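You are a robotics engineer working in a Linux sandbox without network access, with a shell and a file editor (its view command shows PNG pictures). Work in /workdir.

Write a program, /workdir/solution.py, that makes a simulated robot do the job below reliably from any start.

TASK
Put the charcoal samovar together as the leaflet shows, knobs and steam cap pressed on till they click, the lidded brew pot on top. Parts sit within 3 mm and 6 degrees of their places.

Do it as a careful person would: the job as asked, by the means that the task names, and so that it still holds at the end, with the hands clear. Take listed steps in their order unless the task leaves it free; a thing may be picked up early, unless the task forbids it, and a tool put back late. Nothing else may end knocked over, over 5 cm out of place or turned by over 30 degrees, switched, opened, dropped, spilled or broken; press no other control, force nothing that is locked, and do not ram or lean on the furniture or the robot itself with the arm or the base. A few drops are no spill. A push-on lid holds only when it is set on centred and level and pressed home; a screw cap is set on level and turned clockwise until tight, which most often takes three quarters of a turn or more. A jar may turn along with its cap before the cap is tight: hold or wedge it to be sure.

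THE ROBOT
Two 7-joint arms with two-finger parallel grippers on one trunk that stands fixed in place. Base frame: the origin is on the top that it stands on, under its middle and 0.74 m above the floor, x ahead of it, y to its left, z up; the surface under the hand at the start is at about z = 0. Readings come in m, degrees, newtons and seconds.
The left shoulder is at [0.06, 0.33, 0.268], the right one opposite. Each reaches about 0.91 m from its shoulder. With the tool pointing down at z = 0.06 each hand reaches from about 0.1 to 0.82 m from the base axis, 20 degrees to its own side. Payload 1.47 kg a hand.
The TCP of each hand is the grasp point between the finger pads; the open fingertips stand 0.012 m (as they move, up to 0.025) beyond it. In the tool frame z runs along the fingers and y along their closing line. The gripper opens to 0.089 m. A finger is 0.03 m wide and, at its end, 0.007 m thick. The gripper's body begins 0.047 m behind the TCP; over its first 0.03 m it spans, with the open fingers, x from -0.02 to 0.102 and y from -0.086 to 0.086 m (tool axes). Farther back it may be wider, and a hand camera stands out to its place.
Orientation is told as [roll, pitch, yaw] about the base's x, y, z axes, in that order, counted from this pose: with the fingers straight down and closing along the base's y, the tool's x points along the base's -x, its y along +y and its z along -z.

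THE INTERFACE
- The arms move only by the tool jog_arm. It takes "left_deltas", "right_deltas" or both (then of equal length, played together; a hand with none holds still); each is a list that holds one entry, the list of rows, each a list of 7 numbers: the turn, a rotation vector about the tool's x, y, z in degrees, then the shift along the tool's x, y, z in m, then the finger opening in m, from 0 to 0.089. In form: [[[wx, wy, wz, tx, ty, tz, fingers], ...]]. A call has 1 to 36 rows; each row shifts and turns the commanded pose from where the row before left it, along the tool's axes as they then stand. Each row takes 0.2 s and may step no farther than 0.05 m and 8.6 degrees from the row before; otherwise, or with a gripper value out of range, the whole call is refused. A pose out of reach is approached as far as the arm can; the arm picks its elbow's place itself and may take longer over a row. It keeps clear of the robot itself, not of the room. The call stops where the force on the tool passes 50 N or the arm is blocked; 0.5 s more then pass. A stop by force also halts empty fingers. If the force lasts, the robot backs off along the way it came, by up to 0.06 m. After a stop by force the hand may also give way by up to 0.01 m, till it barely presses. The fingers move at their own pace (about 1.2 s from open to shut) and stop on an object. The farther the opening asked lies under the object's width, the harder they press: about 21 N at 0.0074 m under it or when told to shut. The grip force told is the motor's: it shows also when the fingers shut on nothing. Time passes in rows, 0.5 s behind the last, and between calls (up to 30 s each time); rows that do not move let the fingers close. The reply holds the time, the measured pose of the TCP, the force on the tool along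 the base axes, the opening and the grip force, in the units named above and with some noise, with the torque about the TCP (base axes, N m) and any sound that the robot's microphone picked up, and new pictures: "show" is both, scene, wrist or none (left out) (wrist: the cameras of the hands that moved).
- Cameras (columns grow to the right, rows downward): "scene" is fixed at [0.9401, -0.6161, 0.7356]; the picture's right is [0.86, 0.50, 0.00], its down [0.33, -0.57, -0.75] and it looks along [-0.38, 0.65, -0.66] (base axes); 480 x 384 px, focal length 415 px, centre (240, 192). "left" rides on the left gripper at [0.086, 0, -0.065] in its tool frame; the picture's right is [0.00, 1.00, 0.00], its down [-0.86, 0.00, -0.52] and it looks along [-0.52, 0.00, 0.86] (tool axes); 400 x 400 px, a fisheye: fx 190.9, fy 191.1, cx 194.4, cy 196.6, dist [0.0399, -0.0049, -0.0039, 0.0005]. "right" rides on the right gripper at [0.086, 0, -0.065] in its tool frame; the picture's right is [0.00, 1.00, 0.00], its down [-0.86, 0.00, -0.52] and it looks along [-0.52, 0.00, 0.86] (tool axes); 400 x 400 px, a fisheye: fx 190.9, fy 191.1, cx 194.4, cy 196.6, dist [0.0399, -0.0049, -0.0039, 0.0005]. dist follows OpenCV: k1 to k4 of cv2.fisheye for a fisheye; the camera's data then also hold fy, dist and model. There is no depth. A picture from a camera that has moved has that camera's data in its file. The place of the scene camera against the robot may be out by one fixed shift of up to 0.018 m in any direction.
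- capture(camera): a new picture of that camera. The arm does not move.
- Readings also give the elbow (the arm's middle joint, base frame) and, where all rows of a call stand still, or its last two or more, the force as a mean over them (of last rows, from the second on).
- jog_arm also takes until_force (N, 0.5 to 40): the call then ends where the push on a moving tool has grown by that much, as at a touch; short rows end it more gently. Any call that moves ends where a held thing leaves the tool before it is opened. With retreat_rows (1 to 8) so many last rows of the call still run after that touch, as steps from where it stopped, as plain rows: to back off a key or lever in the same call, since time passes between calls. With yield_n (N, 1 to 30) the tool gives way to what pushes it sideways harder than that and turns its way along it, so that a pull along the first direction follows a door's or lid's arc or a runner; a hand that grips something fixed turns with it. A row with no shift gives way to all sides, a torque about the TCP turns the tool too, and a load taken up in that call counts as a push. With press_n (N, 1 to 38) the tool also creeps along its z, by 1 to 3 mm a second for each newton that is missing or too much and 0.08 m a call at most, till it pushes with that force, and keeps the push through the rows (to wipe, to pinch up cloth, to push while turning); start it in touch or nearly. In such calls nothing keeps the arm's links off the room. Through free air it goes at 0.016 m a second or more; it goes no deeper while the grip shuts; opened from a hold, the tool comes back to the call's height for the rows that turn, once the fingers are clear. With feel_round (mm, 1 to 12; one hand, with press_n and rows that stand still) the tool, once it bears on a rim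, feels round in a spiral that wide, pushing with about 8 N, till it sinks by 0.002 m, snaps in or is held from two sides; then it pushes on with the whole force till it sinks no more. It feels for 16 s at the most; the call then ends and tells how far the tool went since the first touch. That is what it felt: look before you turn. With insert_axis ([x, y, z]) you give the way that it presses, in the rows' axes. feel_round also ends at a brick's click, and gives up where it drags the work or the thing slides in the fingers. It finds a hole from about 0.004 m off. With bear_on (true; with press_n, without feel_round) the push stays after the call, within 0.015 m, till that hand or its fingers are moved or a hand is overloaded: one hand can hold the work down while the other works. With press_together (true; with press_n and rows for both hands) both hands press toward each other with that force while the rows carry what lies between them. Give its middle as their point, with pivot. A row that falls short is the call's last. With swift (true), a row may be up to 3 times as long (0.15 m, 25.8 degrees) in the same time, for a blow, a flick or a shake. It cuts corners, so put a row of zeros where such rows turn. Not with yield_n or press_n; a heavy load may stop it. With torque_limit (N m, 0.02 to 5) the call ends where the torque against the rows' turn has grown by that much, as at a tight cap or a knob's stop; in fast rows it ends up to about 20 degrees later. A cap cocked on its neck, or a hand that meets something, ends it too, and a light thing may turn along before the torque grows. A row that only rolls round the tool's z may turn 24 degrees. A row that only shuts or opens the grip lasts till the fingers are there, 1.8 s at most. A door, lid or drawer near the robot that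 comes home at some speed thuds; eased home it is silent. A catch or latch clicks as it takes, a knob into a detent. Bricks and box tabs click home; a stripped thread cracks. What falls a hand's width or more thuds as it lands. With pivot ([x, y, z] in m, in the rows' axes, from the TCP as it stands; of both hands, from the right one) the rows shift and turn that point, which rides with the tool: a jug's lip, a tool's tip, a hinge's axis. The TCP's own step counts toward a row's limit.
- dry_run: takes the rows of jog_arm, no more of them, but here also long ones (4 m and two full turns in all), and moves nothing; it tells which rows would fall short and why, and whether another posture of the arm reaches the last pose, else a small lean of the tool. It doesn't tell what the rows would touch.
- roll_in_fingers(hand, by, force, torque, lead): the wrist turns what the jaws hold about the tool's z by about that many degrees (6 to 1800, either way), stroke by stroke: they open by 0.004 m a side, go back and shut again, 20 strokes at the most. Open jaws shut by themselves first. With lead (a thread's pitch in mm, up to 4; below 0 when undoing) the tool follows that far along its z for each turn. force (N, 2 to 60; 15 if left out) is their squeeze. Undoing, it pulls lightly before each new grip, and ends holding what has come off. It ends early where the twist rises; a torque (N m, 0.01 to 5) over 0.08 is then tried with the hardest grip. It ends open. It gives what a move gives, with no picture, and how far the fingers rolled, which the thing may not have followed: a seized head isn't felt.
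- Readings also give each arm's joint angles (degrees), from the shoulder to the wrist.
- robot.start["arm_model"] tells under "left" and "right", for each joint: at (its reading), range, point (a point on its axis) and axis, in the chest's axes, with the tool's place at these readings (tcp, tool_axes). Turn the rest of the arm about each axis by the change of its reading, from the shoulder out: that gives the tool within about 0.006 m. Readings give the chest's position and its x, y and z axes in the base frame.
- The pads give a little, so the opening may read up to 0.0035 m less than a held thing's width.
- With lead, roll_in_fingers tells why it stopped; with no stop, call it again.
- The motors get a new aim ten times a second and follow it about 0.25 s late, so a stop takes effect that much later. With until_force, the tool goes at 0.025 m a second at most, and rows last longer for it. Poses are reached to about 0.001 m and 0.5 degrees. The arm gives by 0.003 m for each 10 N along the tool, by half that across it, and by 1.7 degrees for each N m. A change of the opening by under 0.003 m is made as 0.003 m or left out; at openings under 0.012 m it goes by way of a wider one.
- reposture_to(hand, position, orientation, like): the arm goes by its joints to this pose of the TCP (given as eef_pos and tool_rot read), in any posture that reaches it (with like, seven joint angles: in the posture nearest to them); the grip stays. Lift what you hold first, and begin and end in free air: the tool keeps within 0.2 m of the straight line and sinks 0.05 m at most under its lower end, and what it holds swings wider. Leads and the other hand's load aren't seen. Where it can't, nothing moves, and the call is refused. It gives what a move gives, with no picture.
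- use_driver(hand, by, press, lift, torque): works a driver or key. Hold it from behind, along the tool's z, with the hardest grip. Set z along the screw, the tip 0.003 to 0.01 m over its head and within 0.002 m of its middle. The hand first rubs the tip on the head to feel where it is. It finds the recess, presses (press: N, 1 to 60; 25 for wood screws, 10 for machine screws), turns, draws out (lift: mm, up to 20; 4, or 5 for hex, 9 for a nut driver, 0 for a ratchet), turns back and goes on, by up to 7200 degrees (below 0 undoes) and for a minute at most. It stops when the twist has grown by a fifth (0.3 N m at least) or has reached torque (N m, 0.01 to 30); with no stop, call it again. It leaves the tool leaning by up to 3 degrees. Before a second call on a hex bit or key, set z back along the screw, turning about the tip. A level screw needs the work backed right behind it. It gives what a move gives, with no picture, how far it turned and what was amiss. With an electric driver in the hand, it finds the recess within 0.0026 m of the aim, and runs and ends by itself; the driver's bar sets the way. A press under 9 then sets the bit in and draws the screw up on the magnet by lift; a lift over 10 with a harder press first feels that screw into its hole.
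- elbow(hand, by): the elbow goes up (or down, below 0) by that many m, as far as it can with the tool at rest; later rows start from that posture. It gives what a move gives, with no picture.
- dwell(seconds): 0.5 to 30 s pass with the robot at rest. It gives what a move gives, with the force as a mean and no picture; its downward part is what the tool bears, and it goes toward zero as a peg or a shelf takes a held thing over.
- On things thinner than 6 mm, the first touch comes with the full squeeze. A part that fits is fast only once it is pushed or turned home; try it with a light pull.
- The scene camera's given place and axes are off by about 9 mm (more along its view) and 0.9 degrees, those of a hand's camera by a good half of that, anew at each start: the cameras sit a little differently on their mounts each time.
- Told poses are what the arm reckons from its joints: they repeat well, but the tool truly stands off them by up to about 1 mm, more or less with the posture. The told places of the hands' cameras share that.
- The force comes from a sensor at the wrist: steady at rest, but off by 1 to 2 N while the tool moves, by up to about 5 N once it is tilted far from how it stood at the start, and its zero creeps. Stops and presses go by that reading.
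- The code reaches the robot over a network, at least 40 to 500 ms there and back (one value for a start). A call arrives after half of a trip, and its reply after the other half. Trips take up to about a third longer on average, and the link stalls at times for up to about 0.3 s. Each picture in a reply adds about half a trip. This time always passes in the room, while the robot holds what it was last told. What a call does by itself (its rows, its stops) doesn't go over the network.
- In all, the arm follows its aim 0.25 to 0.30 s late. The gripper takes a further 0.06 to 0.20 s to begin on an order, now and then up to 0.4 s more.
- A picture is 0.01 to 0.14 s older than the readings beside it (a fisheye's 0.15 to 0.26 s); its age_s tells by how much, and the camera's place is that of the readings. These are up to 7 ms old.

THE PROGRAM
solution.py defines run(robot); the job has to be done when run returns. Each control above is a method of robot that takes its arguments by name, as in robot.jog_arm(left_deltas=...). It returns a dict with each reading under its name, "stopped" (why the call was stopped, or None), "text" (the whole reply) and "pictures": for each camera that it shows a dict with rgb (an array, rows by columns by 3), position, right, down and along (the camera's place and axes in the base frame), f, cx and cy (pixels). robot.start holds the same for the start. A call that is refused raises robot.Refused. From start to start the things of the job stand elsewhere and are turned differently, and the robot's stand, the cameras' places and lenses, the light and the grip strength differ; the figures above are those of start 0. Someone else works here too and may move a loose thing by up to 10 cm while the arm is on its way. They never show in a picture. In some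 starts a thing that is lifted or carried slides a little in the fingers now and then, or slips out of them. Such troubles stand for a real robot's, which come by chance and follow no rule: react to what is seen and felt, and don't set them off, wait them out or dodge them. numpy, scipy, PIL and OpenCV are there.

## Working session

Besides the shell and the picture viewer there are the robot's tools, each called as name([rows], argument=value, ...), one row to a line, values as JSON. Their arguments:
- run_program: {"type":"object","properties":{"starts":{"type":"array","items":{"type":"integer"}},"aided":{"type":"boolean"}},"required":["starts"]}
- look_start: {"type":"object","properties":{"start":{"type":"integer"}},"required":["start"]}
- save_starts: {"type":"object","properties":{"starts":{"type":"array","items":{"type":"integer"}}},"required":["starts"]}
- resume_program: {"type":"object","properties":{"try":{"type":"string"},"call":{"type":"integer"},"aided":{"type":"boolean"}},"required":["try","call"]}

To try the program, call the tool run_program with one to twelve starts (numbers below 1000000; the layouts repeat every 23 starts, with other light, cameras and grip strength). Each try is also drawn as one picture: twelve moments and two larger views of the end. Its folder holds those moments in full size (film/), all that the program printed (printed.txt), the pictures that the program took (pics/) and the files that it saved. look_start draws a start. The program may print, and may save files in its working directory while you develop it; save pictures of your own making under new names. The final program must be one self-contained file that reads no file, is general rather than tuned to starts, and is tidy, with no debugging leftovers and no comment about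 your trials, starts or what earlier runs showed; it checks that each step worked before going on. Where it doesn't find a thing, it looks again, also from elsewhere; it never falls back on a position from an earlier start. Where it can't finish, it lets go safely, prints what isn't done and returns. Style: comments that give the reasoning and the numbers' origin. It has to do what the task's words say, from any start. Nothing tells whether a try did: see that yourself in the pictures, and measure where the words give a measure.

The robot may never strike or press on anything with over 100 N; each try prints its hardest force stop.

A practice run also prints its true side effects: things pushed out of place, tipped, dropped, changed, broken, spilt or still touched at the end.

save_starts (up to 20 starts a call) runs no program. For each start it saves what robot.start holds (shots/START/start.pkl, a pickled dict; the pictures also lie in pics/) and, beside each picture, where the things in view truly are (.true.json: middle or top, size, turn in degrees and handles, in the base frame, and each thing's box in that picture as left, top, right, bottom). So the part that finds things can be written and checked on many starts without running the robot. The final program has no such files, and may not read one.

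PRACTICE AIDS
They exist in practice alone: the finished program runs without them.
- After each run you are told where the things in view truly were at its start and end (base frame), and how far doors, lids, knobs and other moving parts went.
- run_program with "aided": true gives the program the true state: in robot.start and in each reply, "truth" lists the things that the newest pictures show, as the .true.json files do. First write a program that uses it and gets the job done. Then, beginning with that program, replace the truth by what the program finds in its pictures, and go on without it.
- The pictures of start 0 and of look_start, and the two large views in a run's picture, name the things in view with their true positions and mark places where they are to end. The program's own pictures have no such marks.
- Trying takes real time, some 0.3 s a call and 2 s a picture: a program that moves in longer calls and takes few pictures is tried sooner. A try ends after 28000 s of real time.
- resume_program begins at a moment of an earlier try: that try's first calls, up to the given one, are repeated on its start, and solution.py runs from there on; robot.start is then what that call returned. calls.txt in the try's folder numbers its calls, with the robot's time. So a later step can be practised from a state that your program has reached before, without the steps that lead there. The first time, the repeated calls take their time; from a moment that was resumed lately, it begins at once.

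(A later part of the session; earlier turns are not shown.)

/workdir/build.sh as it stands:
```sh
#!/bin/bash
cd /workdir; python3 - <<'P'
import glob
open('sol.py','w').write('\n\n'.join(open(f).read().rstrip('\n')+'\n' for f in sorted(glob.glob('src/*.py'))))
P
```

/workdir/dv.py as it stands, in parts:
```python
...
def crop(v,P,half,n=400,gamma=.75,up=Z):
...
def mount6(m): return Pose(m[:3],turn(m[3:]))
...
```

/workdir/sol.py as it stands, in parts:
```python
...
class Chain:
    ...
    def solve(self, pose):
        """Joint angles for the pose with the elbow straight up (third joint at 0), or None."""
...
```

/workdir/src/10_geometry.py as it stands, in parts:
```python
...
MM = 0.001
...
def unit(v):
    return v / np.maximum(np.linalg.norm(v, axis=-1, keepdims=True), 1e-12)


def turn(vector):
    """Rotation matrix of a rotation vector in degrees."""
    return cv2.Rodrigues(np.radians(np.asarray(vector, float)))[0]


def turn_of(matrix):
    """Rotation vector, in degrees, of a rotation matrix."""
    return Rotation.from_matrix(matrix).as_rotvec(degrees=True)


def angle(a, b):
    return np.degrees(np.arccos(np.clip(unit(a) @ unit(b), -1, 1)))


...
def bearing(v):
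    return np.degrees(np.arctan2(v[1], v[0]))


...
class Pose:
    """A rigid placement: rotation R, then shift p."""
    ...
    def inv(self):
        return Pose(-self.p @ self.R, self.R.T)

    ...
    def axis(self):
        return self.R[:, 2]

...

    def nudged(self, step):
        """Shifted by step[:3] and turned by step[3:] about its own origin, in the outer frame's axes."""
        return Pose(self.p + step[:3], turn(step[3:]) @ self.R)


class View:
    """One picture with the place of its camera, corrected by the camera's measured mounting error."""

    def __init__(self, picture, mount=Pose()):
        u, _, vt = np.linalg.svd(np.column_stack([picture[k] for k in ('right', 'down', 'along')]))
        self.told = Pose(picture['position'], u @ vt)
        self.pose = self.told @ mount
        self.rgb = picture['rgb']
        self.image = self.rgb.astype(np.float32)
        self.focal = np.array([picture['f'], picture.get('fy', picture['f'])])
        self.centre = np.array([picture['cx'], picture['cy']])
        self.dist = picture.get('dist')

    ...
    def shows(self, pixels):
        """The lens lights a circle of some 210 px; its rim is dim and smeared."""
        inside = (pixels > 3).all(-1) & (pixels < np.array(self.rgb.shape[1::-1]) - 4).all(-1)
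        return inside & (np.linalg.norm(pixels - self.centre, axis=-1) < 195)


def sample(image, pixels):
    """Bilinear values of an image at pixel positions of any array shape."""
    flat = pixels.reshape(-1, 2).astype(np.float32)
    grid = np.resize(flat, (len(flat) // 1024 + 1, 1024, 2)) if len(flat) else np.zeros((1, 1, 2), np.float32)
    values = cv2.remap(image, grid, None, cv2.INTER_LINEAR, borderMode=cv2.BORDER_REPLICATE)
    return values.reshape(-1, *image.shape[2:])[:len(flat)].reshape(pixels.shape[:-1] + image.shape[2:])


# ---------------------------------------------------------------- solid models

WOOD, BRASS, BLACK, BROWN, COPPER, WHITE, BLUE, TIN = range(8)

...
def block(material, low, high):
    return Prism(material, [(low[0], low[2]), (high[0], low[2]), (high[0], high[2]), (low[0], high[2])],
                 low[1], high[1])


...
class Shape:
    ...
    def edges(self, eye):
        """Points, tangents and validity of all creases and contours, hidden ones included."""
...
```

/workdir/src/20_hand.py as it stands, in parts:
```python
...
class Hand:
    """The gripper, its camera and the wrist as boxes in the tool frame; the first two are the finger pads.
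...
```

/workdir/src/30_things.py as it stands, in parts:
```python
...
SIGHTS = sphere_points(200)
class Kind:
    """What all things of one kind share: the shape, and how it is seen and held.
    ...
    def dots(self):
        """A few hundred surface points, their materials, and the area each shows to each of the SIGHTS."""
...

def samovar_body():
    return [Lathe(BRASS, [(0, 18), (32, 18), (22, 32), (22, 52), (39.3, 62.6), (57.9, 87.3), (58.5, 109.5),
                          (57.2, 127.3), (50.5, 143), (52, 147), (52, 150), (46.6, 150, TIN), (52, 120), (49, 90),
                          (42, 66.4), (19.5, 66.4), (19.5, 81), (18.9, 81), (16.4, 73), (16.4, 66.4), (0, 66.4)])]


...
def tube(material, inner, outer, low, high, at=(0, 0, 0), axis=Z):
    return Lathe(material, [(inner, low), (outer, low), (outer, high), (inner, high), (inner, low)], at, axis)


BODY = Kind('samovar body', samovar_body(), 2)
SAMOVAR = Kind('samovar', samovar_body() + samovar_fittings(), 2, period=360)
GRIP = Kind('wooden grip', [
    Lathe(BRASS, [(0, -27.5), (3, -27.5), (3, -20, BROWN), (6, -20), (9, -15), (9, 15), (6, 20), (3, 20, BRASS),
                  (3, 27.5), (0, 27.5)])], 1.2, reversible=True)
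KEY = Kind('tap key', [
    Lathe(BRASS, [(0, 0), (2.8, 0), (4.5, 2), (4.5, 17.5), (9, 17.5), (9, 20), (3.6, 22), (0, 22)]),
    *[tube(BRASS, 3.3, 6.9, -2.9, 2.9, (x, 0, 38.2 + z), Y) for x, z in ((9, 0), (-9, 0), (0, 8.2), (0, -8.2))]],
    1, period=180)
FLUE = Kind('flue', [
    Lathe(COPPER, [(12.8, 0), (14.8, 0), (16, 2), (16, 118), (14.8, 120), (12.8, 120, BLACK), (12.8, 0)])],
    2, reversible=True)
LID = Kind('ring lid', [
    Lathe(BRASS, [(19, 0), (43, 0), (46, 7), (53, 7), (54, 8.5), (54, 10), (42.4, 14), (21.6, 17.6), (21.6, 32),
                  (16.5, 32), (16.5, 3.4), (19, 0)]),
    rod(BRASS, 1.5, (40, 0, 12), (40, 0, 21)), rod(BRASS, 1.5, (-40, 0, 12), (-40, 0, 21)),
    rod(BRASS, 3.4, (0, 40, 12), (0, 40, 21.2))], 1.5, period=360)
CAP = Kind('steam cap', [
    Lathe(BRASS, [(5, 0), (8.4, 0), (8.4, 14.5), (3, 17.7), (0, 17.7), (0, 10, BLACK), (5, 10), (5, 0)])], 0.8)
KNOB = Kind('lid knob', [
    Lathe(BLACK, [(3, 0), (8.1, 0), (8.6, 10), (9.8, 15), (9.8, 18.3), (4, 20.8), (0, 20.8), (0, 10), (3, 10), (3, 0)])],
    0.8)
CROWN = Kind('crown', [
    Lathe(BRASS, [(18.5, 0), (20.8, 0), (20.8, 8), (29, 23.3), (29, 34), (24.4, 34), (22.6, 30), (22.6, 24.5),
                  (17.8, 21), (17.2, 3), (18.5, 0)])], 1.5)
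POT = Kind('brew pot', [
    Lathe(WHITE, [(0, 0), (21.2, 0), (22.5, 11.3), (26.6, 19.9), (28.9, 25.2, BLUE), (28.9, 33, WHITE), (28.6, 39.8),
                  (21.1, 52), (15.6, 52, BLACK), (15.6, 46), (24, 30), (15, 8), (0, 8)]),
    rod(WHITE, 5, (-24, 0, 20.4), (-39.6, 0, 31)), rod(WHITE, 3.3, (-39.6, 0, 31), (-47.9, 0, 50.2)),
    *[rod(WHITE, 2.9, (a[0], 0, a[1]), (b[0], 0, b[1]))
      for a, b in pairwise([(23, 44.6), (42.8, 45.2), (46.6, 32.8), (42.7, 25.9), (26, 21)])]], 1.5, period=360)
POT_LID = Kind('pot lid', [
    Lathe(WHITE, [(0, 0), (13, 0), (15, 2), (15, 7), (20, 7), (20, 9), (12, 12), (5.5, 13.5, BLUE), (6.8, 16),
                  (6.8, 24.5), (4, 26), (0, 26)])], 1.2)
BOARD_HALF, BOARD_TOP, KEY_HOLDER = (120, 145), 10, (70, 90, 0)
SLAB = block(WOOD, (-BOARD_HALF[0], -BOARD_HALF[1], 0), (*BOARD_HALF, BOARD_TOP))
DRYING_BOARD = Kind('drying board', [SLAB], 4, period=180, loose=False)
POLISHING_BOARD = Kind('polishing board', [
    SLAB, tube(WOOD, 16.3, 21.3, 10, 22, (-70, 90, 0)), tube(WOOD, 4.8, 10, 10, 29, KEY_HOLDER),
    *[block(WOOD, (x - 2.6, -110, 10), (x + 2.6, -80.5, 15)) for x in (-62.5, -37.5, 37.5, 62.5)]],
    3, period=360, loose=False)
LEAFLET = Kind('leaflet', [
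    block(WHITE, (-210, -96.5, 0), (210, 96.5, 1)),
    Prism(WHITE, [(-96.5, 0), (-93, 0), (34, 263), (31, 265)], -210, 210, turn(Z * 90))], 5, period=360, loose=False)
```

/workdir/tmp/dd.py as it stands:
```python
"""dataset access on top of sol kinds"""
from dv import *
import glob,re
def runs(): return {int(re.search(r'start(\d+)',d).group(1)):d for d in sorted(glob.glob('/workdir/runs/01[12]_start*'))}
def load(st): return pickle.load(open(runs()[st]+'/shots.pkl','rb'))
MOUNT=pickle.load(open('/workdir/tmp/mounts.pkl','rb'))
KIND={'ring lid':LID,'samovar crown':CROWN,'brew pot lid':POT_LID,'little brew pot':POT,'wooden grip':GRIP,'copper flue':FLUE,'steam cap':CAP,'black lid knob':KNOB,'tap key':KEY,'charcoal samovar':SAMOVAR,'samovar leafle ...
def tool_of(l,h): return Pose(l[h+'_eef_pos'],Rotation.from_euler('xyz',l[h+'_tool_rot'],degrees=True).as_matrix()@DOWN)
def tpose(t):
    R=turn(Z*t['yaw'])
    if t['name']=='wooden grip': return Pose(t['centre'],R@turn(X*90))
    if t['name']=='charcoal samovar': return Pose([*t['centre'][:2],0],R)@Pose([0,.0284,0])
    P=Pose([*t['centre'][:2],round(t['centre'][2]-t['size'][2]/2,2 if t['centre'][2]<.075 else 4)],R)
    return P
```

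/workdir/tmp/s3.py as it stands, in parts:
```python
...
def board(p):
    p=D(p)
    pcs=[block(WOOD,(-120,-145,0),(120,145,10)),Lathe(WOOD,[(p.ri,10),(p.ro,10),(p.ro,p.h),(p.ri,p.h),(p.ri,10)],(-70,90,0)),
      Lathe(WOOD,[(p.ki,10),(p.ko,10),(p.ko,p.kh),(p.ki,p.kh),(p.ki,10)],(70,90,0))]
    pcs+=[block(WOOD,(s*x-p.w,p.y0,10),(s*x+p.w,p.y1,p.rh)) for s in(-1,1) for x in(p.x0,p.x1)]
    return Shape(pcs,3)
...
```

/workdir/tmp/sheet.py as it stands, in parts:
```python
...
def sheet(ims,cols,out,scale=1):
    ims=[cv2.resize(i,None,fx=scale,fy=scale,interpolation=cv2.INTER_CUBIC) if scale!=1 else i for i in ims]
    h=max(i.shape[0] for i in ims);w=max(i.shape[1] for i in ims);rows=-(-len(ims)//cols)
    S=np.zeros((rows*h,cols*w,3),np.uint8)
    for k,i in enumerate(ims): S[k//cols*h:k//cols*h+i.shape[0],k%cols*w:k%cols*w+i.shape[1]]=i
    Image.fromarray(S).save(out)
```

```bash
cd /workdir; python3 - <<'E'
s=open('src/10_geometry.py').read()
a=s.index('class View:'); b=s.index('# ---------------------------------------------------------------- solid models')
s=s[:a].rstrip()+'\n\n\n'+s[b:]
s=s.replace("WOOD, BRASS, BLACK, BROWN, COPPER, WHITE, BLUE, TIN = range(8)","WOOD, BRASS, BLACK, BROWN, COPPER, WHITE, BLUE, TIN, FLOOR = range(9)")
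s=s.replace('''    def nudged(self, step):
        """Shifted by step[:3] and turned by step[3:] about its own origin, in the outer frame's axes."""
        return Pose(self.p + step[:3], turn(step[3:]) @ self.R)
''','''    def nudged(self, step, about=(0, 0, 0)):
        """Shifted by step[:3] and turned by step[3:], in the outer frame's axes, about a point of its own."""
        R = turn(step[3:]) @ self.R
        return Pose(self(about) + step[:3] - R @ about, R)
''')
open('src/10_geometry.py','w').write(s)
s=open('src/30_things.py').read()
s=s.replace('''def samovar_body():''','''class Thing:
    """A thing of some kind where it is believed to be."""

    def __init__(self, kind, pose):
        self.kind, self.pose = kind, pose

    @property
    def middle(self):
        return self.pose(self.kind.middle)

    @property
    def cloud(self):
        return self.pose(self.kind.cloud)

    def cast(self, eye, rays):
        """Distance to the first hit of each ray (inf for a miss), and the material there."""
        distance, material = np.full(len(rays), np.inf), np.full(len(rays), -1)
        off = self.middle - eye
        near = np.flatnonzero(off @ off - np.maximum(rays @ off, 0) ** 2 < (self.kind.radius + MM) ** 2)
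        for batch in np.array_split(near, len(near) // 4000 + 1) if len(near) else ():
            distance[batch], material[batch] = self.kind.shape.cast(self.pose.inv(eye), rays[batch] @ self.pose.R)
        return distance, material


def samovar_body():''')
open('src/30_things.py','w').write(s)
E
cat > src/40_sight.py <<'E'
# ---------------------------------------------------------------- pictures

# Where things may lie: the part of the table top between the robot's feet and the far edge, x and y in m.
FIELD = np.array([(0.24, -0.62), (0.80, 0.56)])

# Colour clusters, measured on sample pictures under many lights. A colour is log R, log R/G and log G/B, less the
# same for the table's wood in that picture, which takes out the exposure and the colour cast.
# Each row: material, share, mean, and the lower triangle of the Cholesky factor of the scatter.
CLUSTERS = [
    (WOOD, 0.90, (0.03, -0.01, -0.01), (0.105, -0.026, 0.029, -0.011, 0.040, 0.041)),
    (WOOD, 0.10, (-0.35, 0.05, 0.03), (0.185, -0.016, 0.039, -0.024, 0.044, 0.046)),
    (FLOOR, 1.00, (-0.10, 0.17, 0.25), (0.099, -0.026, 0.030, -0.021, 0.028, 0.044)),
    (BRASS, 0.28, (0.04, 0.05, 0.42), (0.199, -0.100, 0.052, -0.185, 0.118, 0.122)),
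    (BRASS, 0.39, (-0.32, 0.28, 0.82), (0.133, -0.042, 0.092, -0.118, 0.174, 0.150)),
    (BRASS, 0.19, (-0.50, 0.27, 0.83), (0.176, -0.023, 0.080, -0.029, 0.075, 0.158)),
    (BRASS, 0.14, (-0.85, 0.50, 1.04), (0.248, -0.072, 0.101, 0.265, -0.068, 0.188)),
    (BLACK, 0.65, (-1.39, -0.06, -0.19), (0.438, -0.032, 0.061, -0.034, 0.017, 0.056)),
    (BLACK, 0.35, (-2.05, 0.19, -0.08), (0.436, -0.011, 0.168, 0.156, 0.016, 0.153)),
    (BROWN, 0.76, (-0.58, 0.34, 0.16), (0.203, -0.070, 0.073, -0.103, 0.109, 0.072)),
    (BROWN, 0.24, (-1.00, 0.45, 0.33), (0.234, -0.070, 0.085, 0.001, 0.107, 0.159)),
    (COPPER, 0.78, (-0.26, 0.68, 0.74), (0.097, -0.019, 0.045, -0.027, 0.074, 0.077)),
    (COPPER, 0.22, (-0.32, 0.56, 0.52), (0.143, -0.090, 0.107, -0.120, 0.116, 0.077)),
    (WHITE, 0.92, (0.16, -0.16, -0.29), (0.117, -0.022, 0.028, -0.025, 0.023, 0.033)),
    (WHITE, 0.08, (-0.44, -0.02, -0.11), (0.272, -0.033, 0.053, -0.045, 0.060, 0.045)),
    (BLUE, 1.00, (-1.16, -0.33, -0.75), (0.377, 0.063, 0.135, 0.105, 0.107, 0.068)),
    (TIN, 1.00, (-1.46, -0.09, -0.13), (0.559, -0.018, 0.065, -0.025, 0.047, 0.080))]


def tones(rgb):
    """The 8 keeps the grain of dark pixels from swamping their colour."""
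    red, green, blue = np.moveaxis(np.log(rgb + np.float32(8)), -1, 0)
    return np.stack([red, red - green, green - blue], -1)


def likelihoods(colours):
    """The density of each colour under each material; the small constant stands for glints and reflections."""
    density = np.full((FLOOR + 1, len(colours)), 0.003, np.float32)
    for material, share, mean, (a, b, c, d, e, f) in CLUSTERS:
        z = (colours - np.float32(mean)) @ np.linalg.inv([(a, 0, 0), (b, c, 0), (d, e, f)]).T.astype(np.float32)
        density[material] += share / (15.7 * a * c * f) * np.exp(-0.5 * np.minimum((z * z).sum(1), 60))
    return density


def sample(image, pixels):
    """Bilinear values of an image at pixel positions of any array shape."""
    flat = pixels.reshape(-1, 2).astype(np.float32)
    grid = np.resize(flat, (len(flat) // 1024 + 1, 1024, 2)) if len(flat) else np.zeros((1, 1, 2), np.float32)
    values = cv2.remap(image, grid, None, cv2.INTER_LINEAR, borderMode=cv2.BORDER_REPLICATE)
    return values.reshape(-1, *image.shape[2:])[:len(flat)].reshape(pixels.shape[:-1] + image.shape[2:])


def lattice(low, high, step):
    """The points of a plane grid, as an array of rows by columns by (first, second coordinate)."""
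    return np.stack(np.meshgrid(*(np.arange(a, b, step) for a, b in zip(low, high))), -1)


def at_height(points, z):
    return np.concatenate([points[..., :2], np.full((*points.shape[:-1], 1), z)], -1)


class Camera:
    """How a hand camera truly sits, against where it is told to be."""

    def __init__(self):
        self.mount = Pose()


class View:
    """One picture of a hand camera, with the pose and the opening of that hand."""

    def __init__(self, picture, camera, tool, width):
        self.camera, self.tool, self.hand = camera, tool, Hand(width)
        u, _, vt = np.linalg.svd(np.column_stack([picture[k] for k in ('right', 'down', 'along')]))
        self.told = Pose(picture['position'], u @ vt)
        self.rgb = picture['rgb']
        self.image = self.rgb.astype(np.float32)
        self.size = np.array(self.rgb.shape[1::-1])
        self.focal = np.array([picture['f'], picture['fy']], np.float32)
        self.centre = np.array([picture['cx'], picture['cy']], np.float32)
        self.dist = [float(k) for k in picture['dist']]

    @property
    def pose(self):
        return self.told @ self.camera.mount

    def stretch(self, theta):
        k, t = self.dist, theta * theta
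        return 1 + t * (k[0] + t * (k[1] + t * (k[2] + t * k[3])))

    def pixels_of(self, local):
        """Where points given in the camera's own axes appear."""
        r = np.sqrt(local[..., 0] ** 2 + local[..., 1] ** 2) + 1e-9
        theta = np.minimum(np.arctan2(r, local[..., 2]), 1.6)
        return local[..., :2] * (theta * self.stretch(theta) / r)[..., None] * self.focal + self.centre

    def project(self, points):
        return self.pixels_of(self.pose.inv(points))

    def rays(self, pixels):
        m = (pixels - self.centre) / self.focal
        theta = r = np.maximum(np.linalg.norm(m, axis=-1, keepdims=True), 1e-12)
        for _ in range(4):
            theta = r / self.stretch(theta)
        return np.concatenate([m * np.sin(theta) / r, np.cos(theta)], -1) @ self.pose.R.T

    def shows(self, pixels):
        """The lens lights a circle of some 210 px; its rim is dim and smeared."""
        inside = (pixels > 3).all(-1) & (pixels < self.size - 4).all(-1)
        return inside & (np.linalg.norm(pixels - self.centre, axis=-1) < 200)

    def hand_depth(self, rays):
        return self.hand.cast(self.tool.inv(self.pose.p), rays @ self.tool.R)

    def depth(self, rays, things):
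        """How far each ray goes before the hand or one of the things stops it."""
        return np.min([self.hand_depth(rays)] + [thing.cast(self.pose.p, rays)[0] for thing in things], 0)

    @cached_property
    def wood(self):
        """The colour of the table: the median over the pixels that look at it, of those that could be wood."""
        pixels = lattice((0, 0), self.size, 5).reshape(-1, 2)
        rays = self.rays(pixels)
        spots = self.pose.p[:2] + rays[:, :2] * self.pose.p[2] / np.maximum(-rays[:, 2:], 0.01)
        colours = tones(sample(self.image, pixels))
        # Over all lights tried, the wood had log G/B between 0.2 and 0.5; brass lies above, white and black below.
        good = self.shows(pixels) & (abs(colours[:, 2] - 0.36) < 0.24) & (colours[:, 0] > 4)
        table = good & (spots > (0.1, -0.6)).all(1) & (spots < (0.73, 0.5)).all(1)
        return np.median(colours[table if table.sum() > 50 else good if good.any() else slice(None)], 0)


# ---------------------------------------------------------------- finding things by their colours

class Evidence:
    """What the colours in a picture say about a further thing, given those that are known.
    With a centre and a radius, only the part of the picture round that ball is used."""

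    def __init__(self, view, things, centre=None, radius=None):
        self.view, self.pose = view, view.pose
        low, high = np.zeros(2), view.size
        if centre is not None:
            outline = view.project(centre + radius * SIGHTS)
            low, high = np.clip(outline.min(0), 0, high - 2), np.clip(outline.max(0), 2, high)
        self.step = 1 if np.prod(high - low) < 150 ** 2 else 1.6
        self.corner = np.floor(low).astype(np.float32)
        pixels = lattice(self.corner, np.maximum(high, self.corner + 2), self.step)
        self.rows, self.columns = pixels.shape[:2]
        pixels = pixels.reshape(-1, 2)
        self.rays = view.rays(pixels)
        self.density = likelihoods(tones(sample(view.image, pixels)) - view.wood)
        # Where nothing is known, it is mostly wood, beyond the table the floor, and now and then anything else.
        spots = self.pose.p[0] + self.rays[:, 0] * self.pose.p[2] / np.maximum(-self.rays[:, 2], 0.01)
        self.rival = (0.6 * self.density[WOOD] + np.where(spots > 0.72, 0.4, 0.01) * self.density[FLOOR]
                      + 0.01 * self.density.sum(0))
        self.depth = np.where(view.shows(pixels), view.hand_depth(self.rays), 0)
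        self.depth[np.isfinite(self.depth)] = 0
        for thing in things:
            self.explain(thing)

    def explain(self, thing):
        """From now on the thing hides what is behind it, and its own colour is no news in front of it."""
        distance, material = thing.cast(self.pose.p, self.rays)
        hit = np.flatnonzero(distance < self.depth)
        self.depth[hit] = distance[hit] + 0.002
        if thing.kind is LEAFLET:  # printed in all colours
            self.rival[hit] += 0.3 * self.density[:, hit].max(0)
        else:
            self.rival[hit] = np.maximum(self.density[material[hit], hit], 0.3 * self.rival[hit])
        self.__dict__.pop('odds', None)

    @cached_property
    def odds(self):
        """From -1, surely not that material, to 1."""
        return (self.density - self.rival) / (self.density + self.rival)

    def read(self, local, materials):
        """The odds at points given in the camera's axes, 0 where they can't be seen, and whether they can."""
        column, row = np.moveaxis((self.view.pixels_of(local) - self.corner) / self.step + 0.5, -1, 0)
        inside = (column >= 0) & (column < self.columns) & (row >= 0) & (row < self.rows)
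        index = (row.astype(int) * self.columns + column.astype(int)) * inside
        seen = inside & (np.einsum('...i,...i', local, local) < self.depth[index] ** 2)
        return self.odds[materials, index] * seen, seen


def likeness(kind, middles, turns, evidence):
    """For each guess of where the thing's middle is and how it is turned: the odds summed over the area that it
    would cover in the pictures, and that area. Both are solid angles."""
    points, materials, shown = kind.dots
    points = (points - kind.middle).astype(np.float32)
    score, area = np.zeros((2, len(middles)))
    for e in evidence:
        sight = np.einsum('nij,ni->nj', turns, e.pose.p - middles)
        weight = shown[(sight @ SIGHTS.T).argmax(1)]
        local = points @ (turns.transpose(0, 2, 1) @ e.pose.R).astype(np.float32)
        odds, seen = e.read(local + e.pose.inv(middles).astype(np.float32)[:, None], materials)
        near = 1 / (sight * sight).sum(1)
        score += (weight * odds).sum(1) * near
        area += (weight * seen).sum(1) * near
    return score, area


def climb(kind, middles, turns, evidence, shift, twist, rounds=10, keep=3):
    """Improve all guesses side by side with random steps that shrink, and drop the worst as it goes.
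    shift (m) and twist (degrees) are the first steps along and about the base axes. Gives poses, best first."""
    random = np.random.default_rng(0)
    scores = likeness(kind, middles, turns, evidence)[0]
    for k in range(rounds):
        order = np.argsort(-scores)[:max(keep, int(16 * 0.7 ** k))]
        middles, turns, scores = middles[order], turns[order], scores[order]
        n, tries = len(order), 96 // len(order)
        steps = random.normal(size=(n, tries, 6)) * 0.8 ** k * random.uniform(0.2, 1, (n, tries, 1))
        new_middles = middles[:, None] + steps[..., :3] * shift
        new_turns = Rotation.from_rotvec((steps[..., 3:] * twist).reshape(-1, 3), degrees=True).as_matrix()
        new_turns = new_turns.reshape(n, tries, 3, 3) @ turns[:, None]
        new = likeness(kind, new_middles.reshape(-1, 3), new_turns.reshape(-1, 3, 3), evidence)[0].reshape(n, tries)
        for i, j in enumerate(new.argmax(1)):
            if new[i, j] > scores[i]:
                middles[i], turns[i], scores[i] = new_middles[i, j], new_turns[i, j], new[i, j]
    return [Pose(middles[i] - turns[i] @ kind.middle, turns[i]) for i in np.argsort(-scores)]


def match(thing, evidence):
    """The thing's summed odds, and their mean over what should be seen of it: near 1 if it is there."""
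    score, area = likeness(thing.kind, thing.middle[None], thing.pose.R[None], evidence)
    return score[0], score[0] / (area[0] + 1e-4)


# ---------------------------------------------------------------- fitting things by their edges

def outline(thing, view, others):
    """The thing's edges that show in the view: points, pixels, directions along and across, and weights."""
    shape, pose, eye = thing.kind.shape, thing.pose, view.pose.p
    points, tangents, valid = shape.edges(pose.inv(eye))
    points, tangents = pose(points[valid]), tangents[valid] @ pose.R.T
    pixels = view.project(points)
    run = (view.project(points + 0.1 * shape.spacing * tangents) - pixels) * 10
    length, distance = np.linalg.norm(run, axis=1), np.linalg.norm(points - eye, axis=1)
    keep = view.shows(pixels) & (length > 0.2)
    keep[keep] = thing.cast(eye, unit(points[keep] - eye))[0] > distance[keep] - 0.0003
    points, pixels, along, length, distance = points[keep], pixels[keep], unit(run[keep]), length[keep], distance[keep]
    across = along[:, ::-1] * (1, -1)
    sides = [view.rays(pixels + s * across) for s in (-1.5, 1.5)]
    keep = np.minimum(*(view.depth(rays, others) for rays in sides)) > distance - 0.001
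    # An edge between two materials is sure to show; one within a material only by the shading.
    border = np.not_equal(*(thing.cast(eye, rays)[1] for rays in sides))
    weights = np.minimum(length, 1.5) / 1.5 * np.where(border, 1, 0.25)
    return points[keep], pixels[keep], along[keep], across[keep], weights[keep]


def find_edges(view, pixels, along, across, reach):
    """The offset (px) of the nearby colour step across each model edge, and how clear it is, from 0 to 1."""
    offsets = np.arange(-reach - 1.25, reach + 1.3, 0.5)
    line = pixels[:, None] + offsets[:, None] * across[:, None]
    profile = sum(sample(view.image, line + k * along[:, None]) for k in (-1, 0, 1)) / 3
    step = np.linalg.norm(profile[:, 3:] - profile[:, :-3], axis=2)
    offsets = offsets[2:-3] + 0.25
    before, here, after = step[:, :-2], step[:, 1:-1], step[:, 2:]
    peaks = here * (here >= before) * (here > after)
    best = np.arange(len(step)), (peaks * np.exp(-0.85 * (offsets / reach) ** 2)).argmax(1)
    fine = 0.25 * (before - after)[best] / np.minimum((before - 2 * here + after)[best], -1e-6)
    # Grain gives steps of up to some 10 grey levels; 35 is a plain edge.
    return offsets[best[1]] + np.clip(fine, -0.25, 0.25), np.minimum(peaks[best] / 35, 1) * (peaks[best] > 10)


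def support(thing, views, others):
    """The share of the thing's edges that lie on edges in the pictures, and how much edge (px) was in view."""
    found = total = 0.0
    for view in views:
        _, pixels, along, across, weights = outline(thing, view, others)
        offsets, clarity = find_edges(view, pixels, along, across, 2)
        found += (weights * clarity * np.exp(-0.5 * (offsets / 0.7) ** 2)).sum()
        total += weights.sum()
    return found / (total + 1), 1.5 * total


def fit(thing, views, others, leeway, reaches=(4, 3, 2, 1.5), axes=np.eye(3), calibrate=False):
    """The thing moved so that its edges lie on those in the pictures. leeway tells how far it may well be off,
    along (m) and about (degrees) the axes. With calibrate, the mounts of the cameras are corrected as well."""
    thing = Thing(thing.kind, thing.pose)
    cameras = list(dict.fromkeys(view.camera for view in views)) if calibrate else []
    # The mounts are said to be off by about 5 mm and half a degree.
    prior = np.maximum(np.concatenate([leeway] + [[0.006] * 3 + [0.8] * 3] * len(cameras)), 1e-7)
    gone = np.zeros(len(prior))
    for reach in reaches:
        slopes, errors, weights = [], [], []
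        for view in views:
            points, pixels, along, across, weight = outline(thing, view, others)
            offsets, clarity = find_edges(view, pixels, along, across, reach)
            pull = np.column_stack([((view.project(points + 1e-5 * d) - pixels) * across).sum(1) for d in np.eye(3)]) * 1e5
            slope = [pull @ axes, np.radians(np.cross(points - thing.middle, pull)) @ axes]
            for camera in cameras:
                own = -view.told.R * (camera is view.camera)
                slope += [pull @ own, np.radians(np.cross(points - view.pose.p, pull)) @ own]
            slopes.append(np.hstack(slope) * prior)
            errors.append(offsets)
            weights.append(weight * clarity ** 2)
        slope, error, weight = np.vstack(slopes), np.concatenate(errors), np.concatenate(weights)
        scale, step = max(0.5, reach / 3), np.zeros(len(prior))
        for _ in range(6):
            # Geman-McClure weights drop the wrong edges; neighbours err together, so four count as one.
            w = weight / (1 + ((error - slope @ step) / scale) ** 2) ** 2 / (4 * scale ** 2)
            step = np.linalg.solve((slope.T * w) @ slope + np.eye(len(prior)), (slope.T * w) @ error - gone)
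        gone += step
        step = (step * prior).reshape(-1, 6)
        thing.pose = thing.pose.nudged((step[0].reshape(2, 3) @ axes.T).ravel(), thing.kind.middle)
        for camera, change in zip(cameras, step[1:]):
            camera.mount = camera.mount.nudged(change)
    return thing
E
python3 - <<'E'
s=open('/workdir/src/20_hand.py').read()
print(s[-700:])
E
./build.sh; cat >> tmp/dd.py <<'E'
def views_of(S,cams,tag,hand=None):
    return [View(r['pictures'][h],cams[h],tool_of(l,h),l[h+'_grip_width']) for t,h,r,l in S if t==tag and hand in(None,h)]
def cams_of(st=None):
    c={h:Camera() for h in('left','right')}
    if st is not None:
        for h in c: c[h].mount=mount6(MOUNT[st][h])
    return c
def truth_of(S,tag,hand=None):
    T={}
    for t,h,r,l in S:
        if t==tag and hand in(None,h):
            for n in {u['name'] for u in r['truth']}:
                L=[u for u in r['truth'] if u['name']==n]
                if len(L)>=len(T.get(n,[])): T[n]=L
    return T
def draw(v,things,centre,half,n=300):
    im,to=crop(v,centre,half,n)
    for t in things: dots(im,to(outline(t,v,[o for o in things if o is not t])[0]))
    return im
E
cat > tmp/t2.py <<'E'
from dd import *
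import time
st=int(sys.argv[1]); S=load(st); V=views_of(S,cams_of(st),'survey'); ims=[]
for v in V[1],V[2],V[7],V[9]:
    t=time.time(); e=Evidence(v,[]); o=e.odds.reshape(9,e.rows,e.columns)*(e.depth.reshape(e.rows,-1)>0); print(time.time()-t,v.wood)
    up=lambda a:cv2.resize((np.clip(a,0,1)*255).astype(np.uint8),(400,400))
    ims+=[v.rgb,up(np.dstack([o[BRASS],o[WHITE],o[BLACK]])),up(np.dstack([o[COPPER],o[BROWN],o[TIN]]))]
sheet(ims,3,'tmp/a.png')
E
./py tmp/t2.py 3
```

```text
h box."""
        local = (points @ self.stacked).reshape(len(points), -1, 3) - self.offsets
        return np.sqrt((np.maximum(np.abs(local) - self.halves, 0) ** 2).sum(2))

    def cast(self, eye, rays, grow=0.0007):
        """Distance along each ray to the hand; the camera's own housing is left out for an eye at the lens."""
        start = (eye @ self.stacked).reshape(-1, 3) - self.offsets
        slow = 1 / ((rays @ self.stacked).reshape(len(rays), -1, 3) + 1e-15)
        middle, half = -start * slow, (self.halves + grow) * np.abs(slow)
        enter, leave = (middle - half).max(2), (middle + half).min(2)
        return np.where((enter < leave) & (enter > 0.025), enter, np.inf).min(1)

0.2629811763763428 [5.32 0.19 0.39]
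0.15865540504455566 [5.27 0.19 0.39]
0.15312671661376953 [5.37 0.13 0.28]
0.14838051795959473 [5.26 0.13 0.28]
```

View /workdir/tmp/a.png

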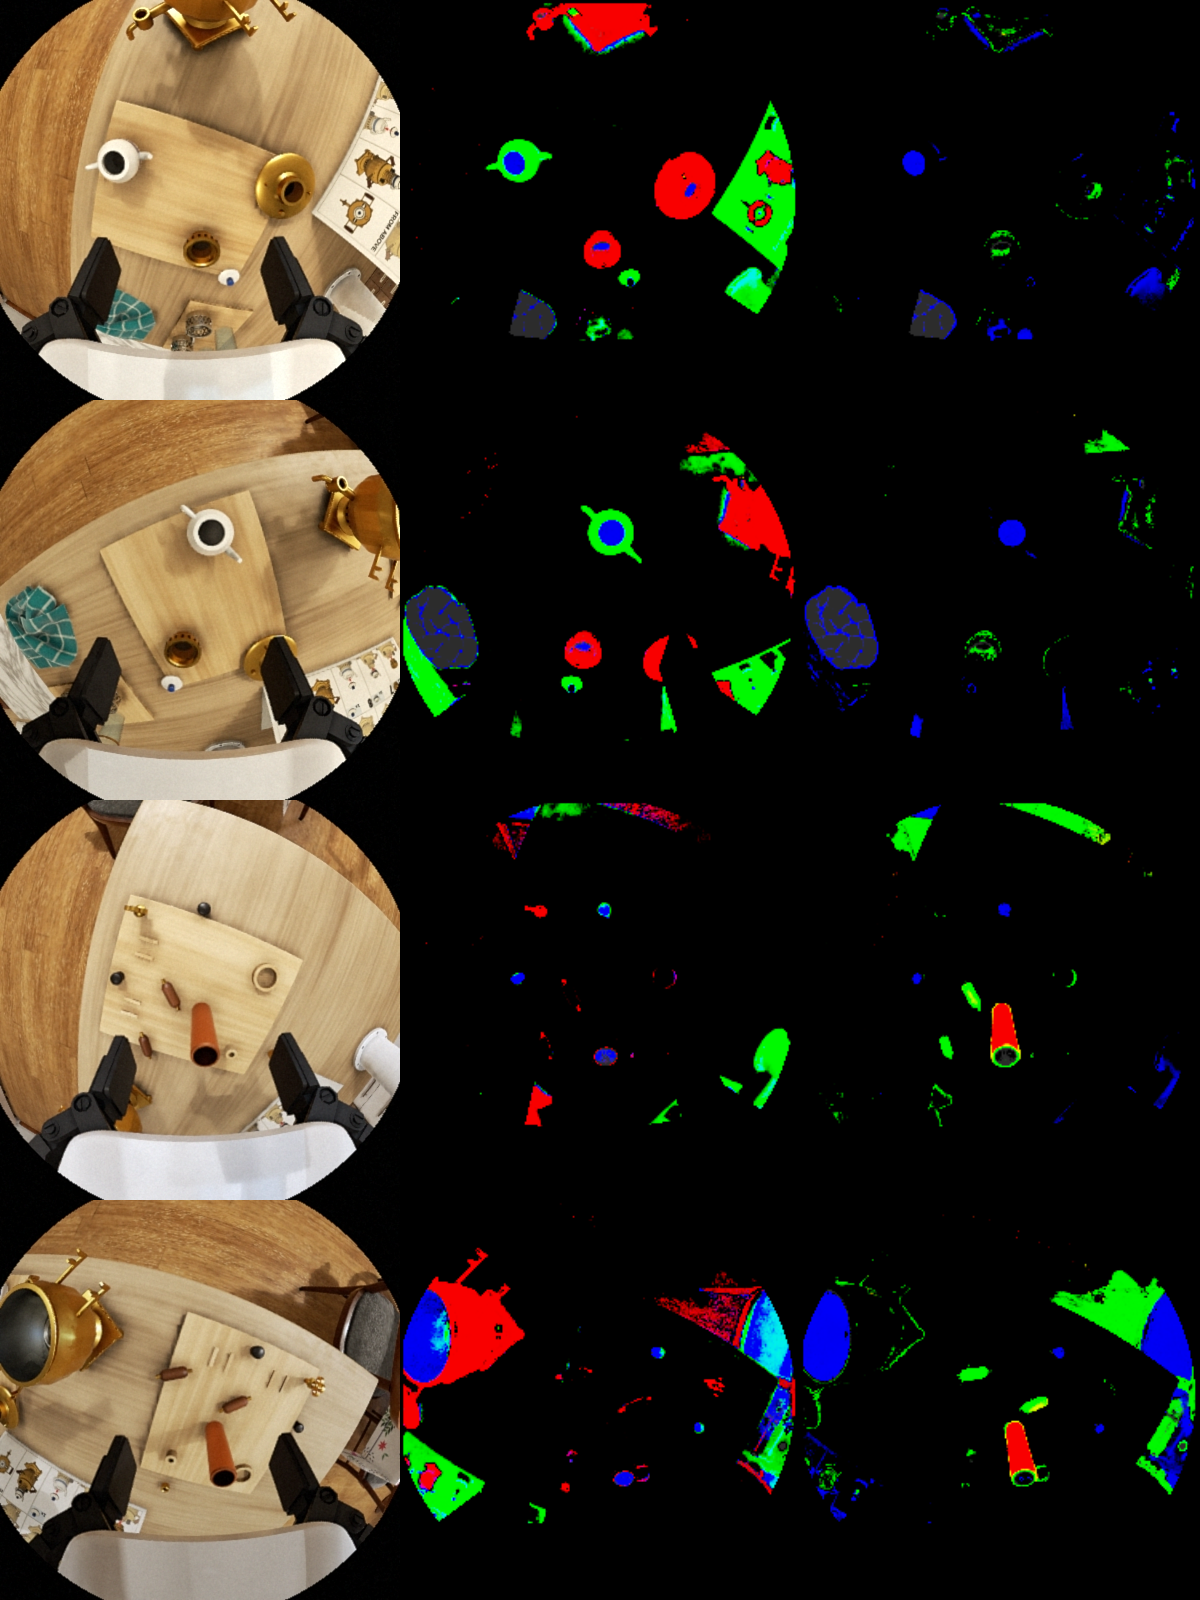

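```bash
cd /workdir; sed -i 's/+ 0.01 \* self.density.sum(0))/+ 0.01 * self.density.sum(0) + 0.004)/' src/40_sight.py
cat > src/45_find.py <<'E'
# ---------------------------------------------------------------- finding the things

def level(shift, twist):
    """The leeway of a thing that stands upright at a known height."""
    return np.array([shift, shift, 0, 0, 0, twist], float)


def loose(shift, twist):
    return np.array([shift] * 3 + [twist] * 3, float)


def find_standing(kind, evidence, low, high, step, yaws):
    """The best place for a thing that stands on the table, from a grid of places and the yaws."""
    spots = at_height(lattice(low, high, step).reshape(-1, 2), kind.middle[2])
    middles = np.repeat(spots, len(yaws), 0)
    turns = np.tile([turn(Z * yaw) for yaw in yaws], (len(spots), 1, 1))
    leeway = level(0.7 * step, 6 * (len(yaws) > 1))
    return Thing(kind, climb(kind, middles, turns, evidence, leeway[:3], leeway[3:], rounds=6)[0])


def spun(thing, yaw):
    """The thing turned about its own axis."""
    return Thing(thing.kind, thing.pose @ Pose(R=turn(Z * yaw)))


def calibrate(body, views):
    """Correct the mounts of the cameras on views from all round the samovar, and give the samovar.
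    The round body comes first, since the thin forks can't be matched while the cameras are still off."""
    body = fit(body, views, [], level(0.02, 0), (16, 12, 10, 8, 6, 5, 4, 3), calibrate=True)
    evidence = [Evidence(view, [], body.middle, SAMOVAR.radius) for view in views]
    samovar = max((spun(Thing(SAMOVAR, body.pose), yaw) for yaw in range(0, 360, 2)), key=lambda s: match(s, evidence))
    return fit(samovar, views, [], level(0.005, 3), (5, 4, 3, 2, 2, 1.5, 1.5), calibrate=True)


def find_leaflet(evidence, others):
    """It stands between the arms and faces away from the robot."""
    leaflet = find_standing(LEAFLET, evidence, (0.12, -0.2), (0.36, 0.2), 0.04, range(60, 121, 15))
    return fit(leaflet, [e.view for e in evidence], others, level(0.02, 5), (10, 6, 4, 2))


def find_boards(evidence, others):
    """Wood on wood shows by its edges alone: the pictures are laid flat on the table, and on either side of
    the robot the rectangle with the clearest four sides is a board."""
    cell, views, boards = 0.002, [e.view for e in evidence], []
    for side in (-1, 1):
        corner = np.array([0.52 - 0.32, side * 0.27 - 0.32])
        points = at_height(lattice(corner, corner + 0.639, cell), BOARD_TOP * MM)
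        slopes, count = 0, 0
        for e in evidence:
            seen = ndimage.binary_erosion(e.read(e.pose.inv(points), WOOD)[1], iterations=2)[..., None]
            flat = tones(sample(e.view.image, e.view.project(points)))
            slopes, count = slopes + np.stack(np.gradient(flat, axis=(1, 0))) * seen, count + seen
        slopes = np.clip(slopes / (count + 0.5), -0.06, 0.06).astype(np.float32)
        size, best = slopes.shape[1:3], (-1, None)
        half = np.round(np.array(BOARD_HALF) * MM / cell).astype(int)
        for yaw in np.arange(0, 180, 1.5):
            warp = cv2.getRotationMatrix2D((size[1] / 2, size[0] / 2), yaw, 1)
            score = 0
            for k, normal in enumerate(turn(Z * yaw).T[:2]):
                across = cv2.warpAffine(np.float32(normal[0] * slopes[0] + normal[1] * slopes[1]), warp, size)
                window = (1, 2 * half[1]) if k == 0 else (2 * half[0], 1)
                clear = np.linalg.norm(cv2.blur(across, window, borderType=cv2.BORDER_CONSTANT), axis=2) ** 0.5
                score = score + np.roll(clear, half[k], 1 - k) + np.roll(clear, -half[k], 1 - k)
            score[:half[1]] = score[-half[1]:] = score[:, :half[0]] = score[:, -half[0]:] = 0
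            row, column = np.unravel_index(score.argmax(), size)
            spot = corner + cell * cv2.invertAffineTransform(warp) @ (column, row, 1)
            best = max(best, (score.max(), Pose([*spot, 0], turn(Z * yaw))), key=lambda b: b[0])
        boards.append(fit(Thing(DRYING_BOARD, best[1]), views, others, level(0.003, 1), (3, 2)))
    # The polishing board is the one, and lies the way round, that has the holders and rails on it.
    guesses = [(k, spun(Thing(FIXTURES, board.pose), yaw)) for k, board in enumerate(boards) for yaw in (0, 180)]
    k, fixtures = max(guesses, key=lambda guess: support(guess[1], views, others)[0])
    boards[k] = Thing(POLISHING_BOARD, fixtures.pose)
    return boards


def rest_turns(kind):
    """Ways in which a part may be turned to start a search from: upright, upside down and lying."""
    tips = [np.eye(3)] + [turn(X * 180)] * (not kind.reversible)
    turns = [tip @ turn(Z * yaw) for tip in tips for yaw in range(0, kind.period or 1, 20)]
    return np.array(turns + [turn(Z * yaw) @ turn(X * 90) @ turn(Z * roll)
                             for yaw in range(0, 180 if kind.reversible else 360, 20)
                             for roll in range(0, kind.period or 1, 45)])


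def search(kind, spots, evidence, shift):
    """Poses of a part whose middle is near one of the spots, by colour, best first."""
    turns = rest_turns(kind)
    return climb(kind, np.repeat(spots, len(turns), 0), np.tile(turns, (len(spots), 1, 1)), evidence, shift, 15)


def sightings(kind, evidence, floors, count):
    """The places where most pictures agree on the part's colour, at the heights where its middle can be."""
    cell, found = 0.004, []
    material = np.bincount(kind.dots[1], kind.dots[2].sum(0)).argmax()
    girth = min(kind.high[1], kind.high[2] - kind.middle[2])
    for z in {round(floor + height, 2) for floor in floors for height in (girth, kind.high[2] - kind.middle[2])}:
        points = at_height(lattice(*FIELD, cell), z)
        odds, seen = np.sum([e.read(e.pose.inv(points).astype(np.float32), material) for e in evidence], 0)
        votes = ndimage.gaussian_filter(odds / (seen + 1), 0.5 * min(kind.high[1], 0.02) / cell)
        peaks = (votes == ndimage.maximum_filter(votes, 7)) & (votes > -0.4)
        found += zip(votes[peaks], points[peaks])
    spots = []
    for _, point in sorted(found, key=lambda f: -f[0]):
        if len(spots) < count and all(np.linalg.norm((point - other)[:2]) > 0.015 for other in spots):
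            spots.append(point)
    return spots


def find_part(kind, evidence, floors=(0.005,)):
    """The part at the best of its sightings, or None."""
    best, most = None, 0
    for spot in sightings(kind, evidence, floors, 5):
        near = [e for e in evidence if e.view.shows(e.view.project(spot))]
        spots = np.array([spot + Z * dz for dz in (-0.3 * kind.radius, 0, 0.3 * kind.radius)])
        part = Thing(kind, search(kind, spots, near, 0.003 + 0.15 * kind.radius)[0])
        share = match(part, near)[1]
        if share > most:
            best, most = part, share
    return best if most > 0.3 else None
E
python3 - <<'E'
s=open('/workdir/src/30_things.py').read()
s=s.replace('''POLISHING_BOARD = Kind('polishing board', [
    SLAB, tube(WOOD, 16.3, 21.3, 10, 22, (-70, 90, 0)), tube(WOOD, 4.8, 10, 10, 29, KEY_HOLDER),
    *[block(WOOD, (x - 2.6, -110, 10), (x + 2.6, -80.5, 15)) for x in (-62.5, -37.5, 37.5, 62.5)]],
    3, period=360, loose=False)''','''FIXTURES = Kind('holders and rails', [
    tube(WOOD, 16.3, 21.3, 10, 22, (-70, 90, 0)), tube(WOOD, 4.8, 10, 10, 29, KEY_HOLDER),
    *[block(WOOD, (x - 2.6, -110, 10), (x + 2.6, -80.5, 15)) for x in (-62.5, -37.5, 37.5, 62.5)]], 2)
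POLISHING_BOARD = Kind('polishing board', [SLAB, *FIXTURES.shape.pieces], 2.5, period=360, loose=False)''')
open('/workdir/src/30_things.py','w').write(s)
E
./build.sh; cat > tmp/t3.py <<'E'
from dd import *
import time
def err(t,T):
    P=tpose(T); per=t.kind.period or 1; return f"{np.linalg.norm((t.pose.p-P.p)[:2])*1e3:.1f}mm/{(bearing(t.pose.R[:,0])-T['yaw']+per/2)%per-per/2:.1f}"
out={}
for st in map(int,sys.argv[1:]) if sys.argv[1:] else runs():
    S=load(st); C=cams_of(); V=views_of(S,C,'survey'); T=truth_of(S,'survey'); t0=time.time()
    E=[Evidence(v,[]) for v in V]; body=find_standing(BODY,E,(.3,-.3),(.8,.3),.02,[0]); t1=time.time()
    line=f"{st} body {err(body,T['charcoal samovar'][0])[:6]} {match(body,E)[1]:.2f}"
    for h in C:
        CV=views_of(S,C,'cal',h); b=find_standing(BODY,[Evidence(v,[]) for v in CV],body.pose.p[:2]-.11,body.pose.p[:2]+.12,.02,[0])
        sam=calibrate(b,CV); m=np.r_[C[h].mount.p,turn_of(C[h].mount.R)]-MOUNT[st][h]
        line+=f" | {err(sam,truth_of(S,'cal',h)['charcoal samovar'][0])} sup {support(sam,CV,[])[0]:.2f} dm {np.linalg.norm(m[:3])*1e3:.1f}/{np.linalg.norm(m[3:]):.2f}"
    t2=time.time(); print(line)
    sam=Thing(SAMOVAR,tpose(T['charcoal samovar'][0]))
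    E=[Evidence(v,[sam]) for v in V]; leaf=find_leaflet(E,[sam]); [e.explain(leaf) for e in E]; t3=time.time()
    B=find_boards(E,[sam,leaf]); t4=time.time()
    line=f"   leaf {err(leaf,T['samovar leaflet'][0])} "+' '.join(f"{b.kind.name[:3]} {err(b,T[b.kind.name][0])}" for b in B); things=[sam,leaf]+B
    for k in (LID,FLUE,POT,CROWN,POT_LID,KEY,GRIP,GRIP,KNOB,KNOB,CAP):
        p=find_part(k,E)
        if p is None: line+=f' | {k.name} NONE'; continue
        u=min([u for n in T if KIND.get(n) is k for u in T[n]],key=lambda u:np.linalg.norm(u['centre']-p.middle))
        tl=angle(p.pose.axis,Z); tl=abs(tl-90) if k is GRIP else min(tl,180-tl) if k.reversible else tl
        line+=f" | {k.name[-5:]} {np.linalg.norm(u['centre']-p.middle)*1e3:.0f} {match(p,E)[1]:.2f}"+(f" t{tl:.0f}/{u['tilt']}" if abs(tl-u['tilt'])>20 else '')
        [e.explain(p) for e in E]; things.append(p)
    print(line,np.diff([t0,t1,t2,t3,t4,time.time()]).round(),flush=True); out[st]=[(t.kind.name,t.pose.p,t.pose.R) for t in things]
pickle.dump(out,open('tmp/found.pkl','wb'))
E
./py tmp/t3.py
```

```text
16 body 2.2mm/ 0.65 | 1.3mm/-0.7 sup 0.66 dm 0.9/0.38 | 1.2mm/0.2 sup 0.69 dm 1.9/0.51Traceback (most recent call last):
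  File "/workdir/tmp/t3.py", line 17, in <module>
    B=find_boards(E,[sam,leaf]); t4=time.time()
  File "/workdir/sol.py", line 819, in find_boards
    boards.append(fit(Thing(DRYING_BOARD, best[1]), views, others, level(0.003, 1), (3, 2)))
                  ~~~^^^^^^^^^^^^^^^^^^^^^^^^^^^^^^^^^^^^^^^^^^^^^^^^^^^^^^^^^^^^^^^^^^^^^^
  File "/workdir/sol.py", line 728, in fit
    points, pixels, along, across, weight = outline(thing, view, others)
                                            ~~~~~~~^^^^^^^^^^^^^^^^^^^^^
  File "/workdir/sol.py", line 684, in outline
    keep = np.minimum(*(view.depth(rays, others) for rays in sides)) > distance - 0.001
           ~~~~~~~~~~^^^^^^^^^^^^^^^^^^^^^^^^^^^^^^^^^^^^^^^^^^^^^^^
  File "/workdir/sol.py", line 684, in <genexpr>
    keep = np.minimum(*(view.depth(rays, others) for rays in sides)) > distance - 0.001
                        ~~~~~~~~~~^^^^^^^^^^^^^^
  File "/workdir/sol.py", line 558, in depth
    return np.min([self.hand_depth(rays)] + [thing.cast(self.pose.p, rays)[0] for thing in things], 0)
                   ~~~~~~~~~~~~~~~^^^^^^
  File "/workdir/sol.py", line 554, in hand_depth
    return self.hand.cast(self.tool.inv(self.pose.p), rays @ self.tool.R)
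           ~~~~~~~~~~~~~~^^^^^^^^^^^^^^^^^^^^^^^^^^^^^^^^^^^^^^^^^^^^^^^^
  File "/workdir/sol.py", line 299, in cast
    slow = 1 / ((rays @ self.stacked).reshape(len(rays), -1, 3) + 1e-15)
                ~~~~~~~~~~~~~~~~~~~~~~~~~~~~~^^^^^^^^^^^^^^^^^^
ValueError: cannot reshape array of size 0 into shape (0,newaxis,3)
```

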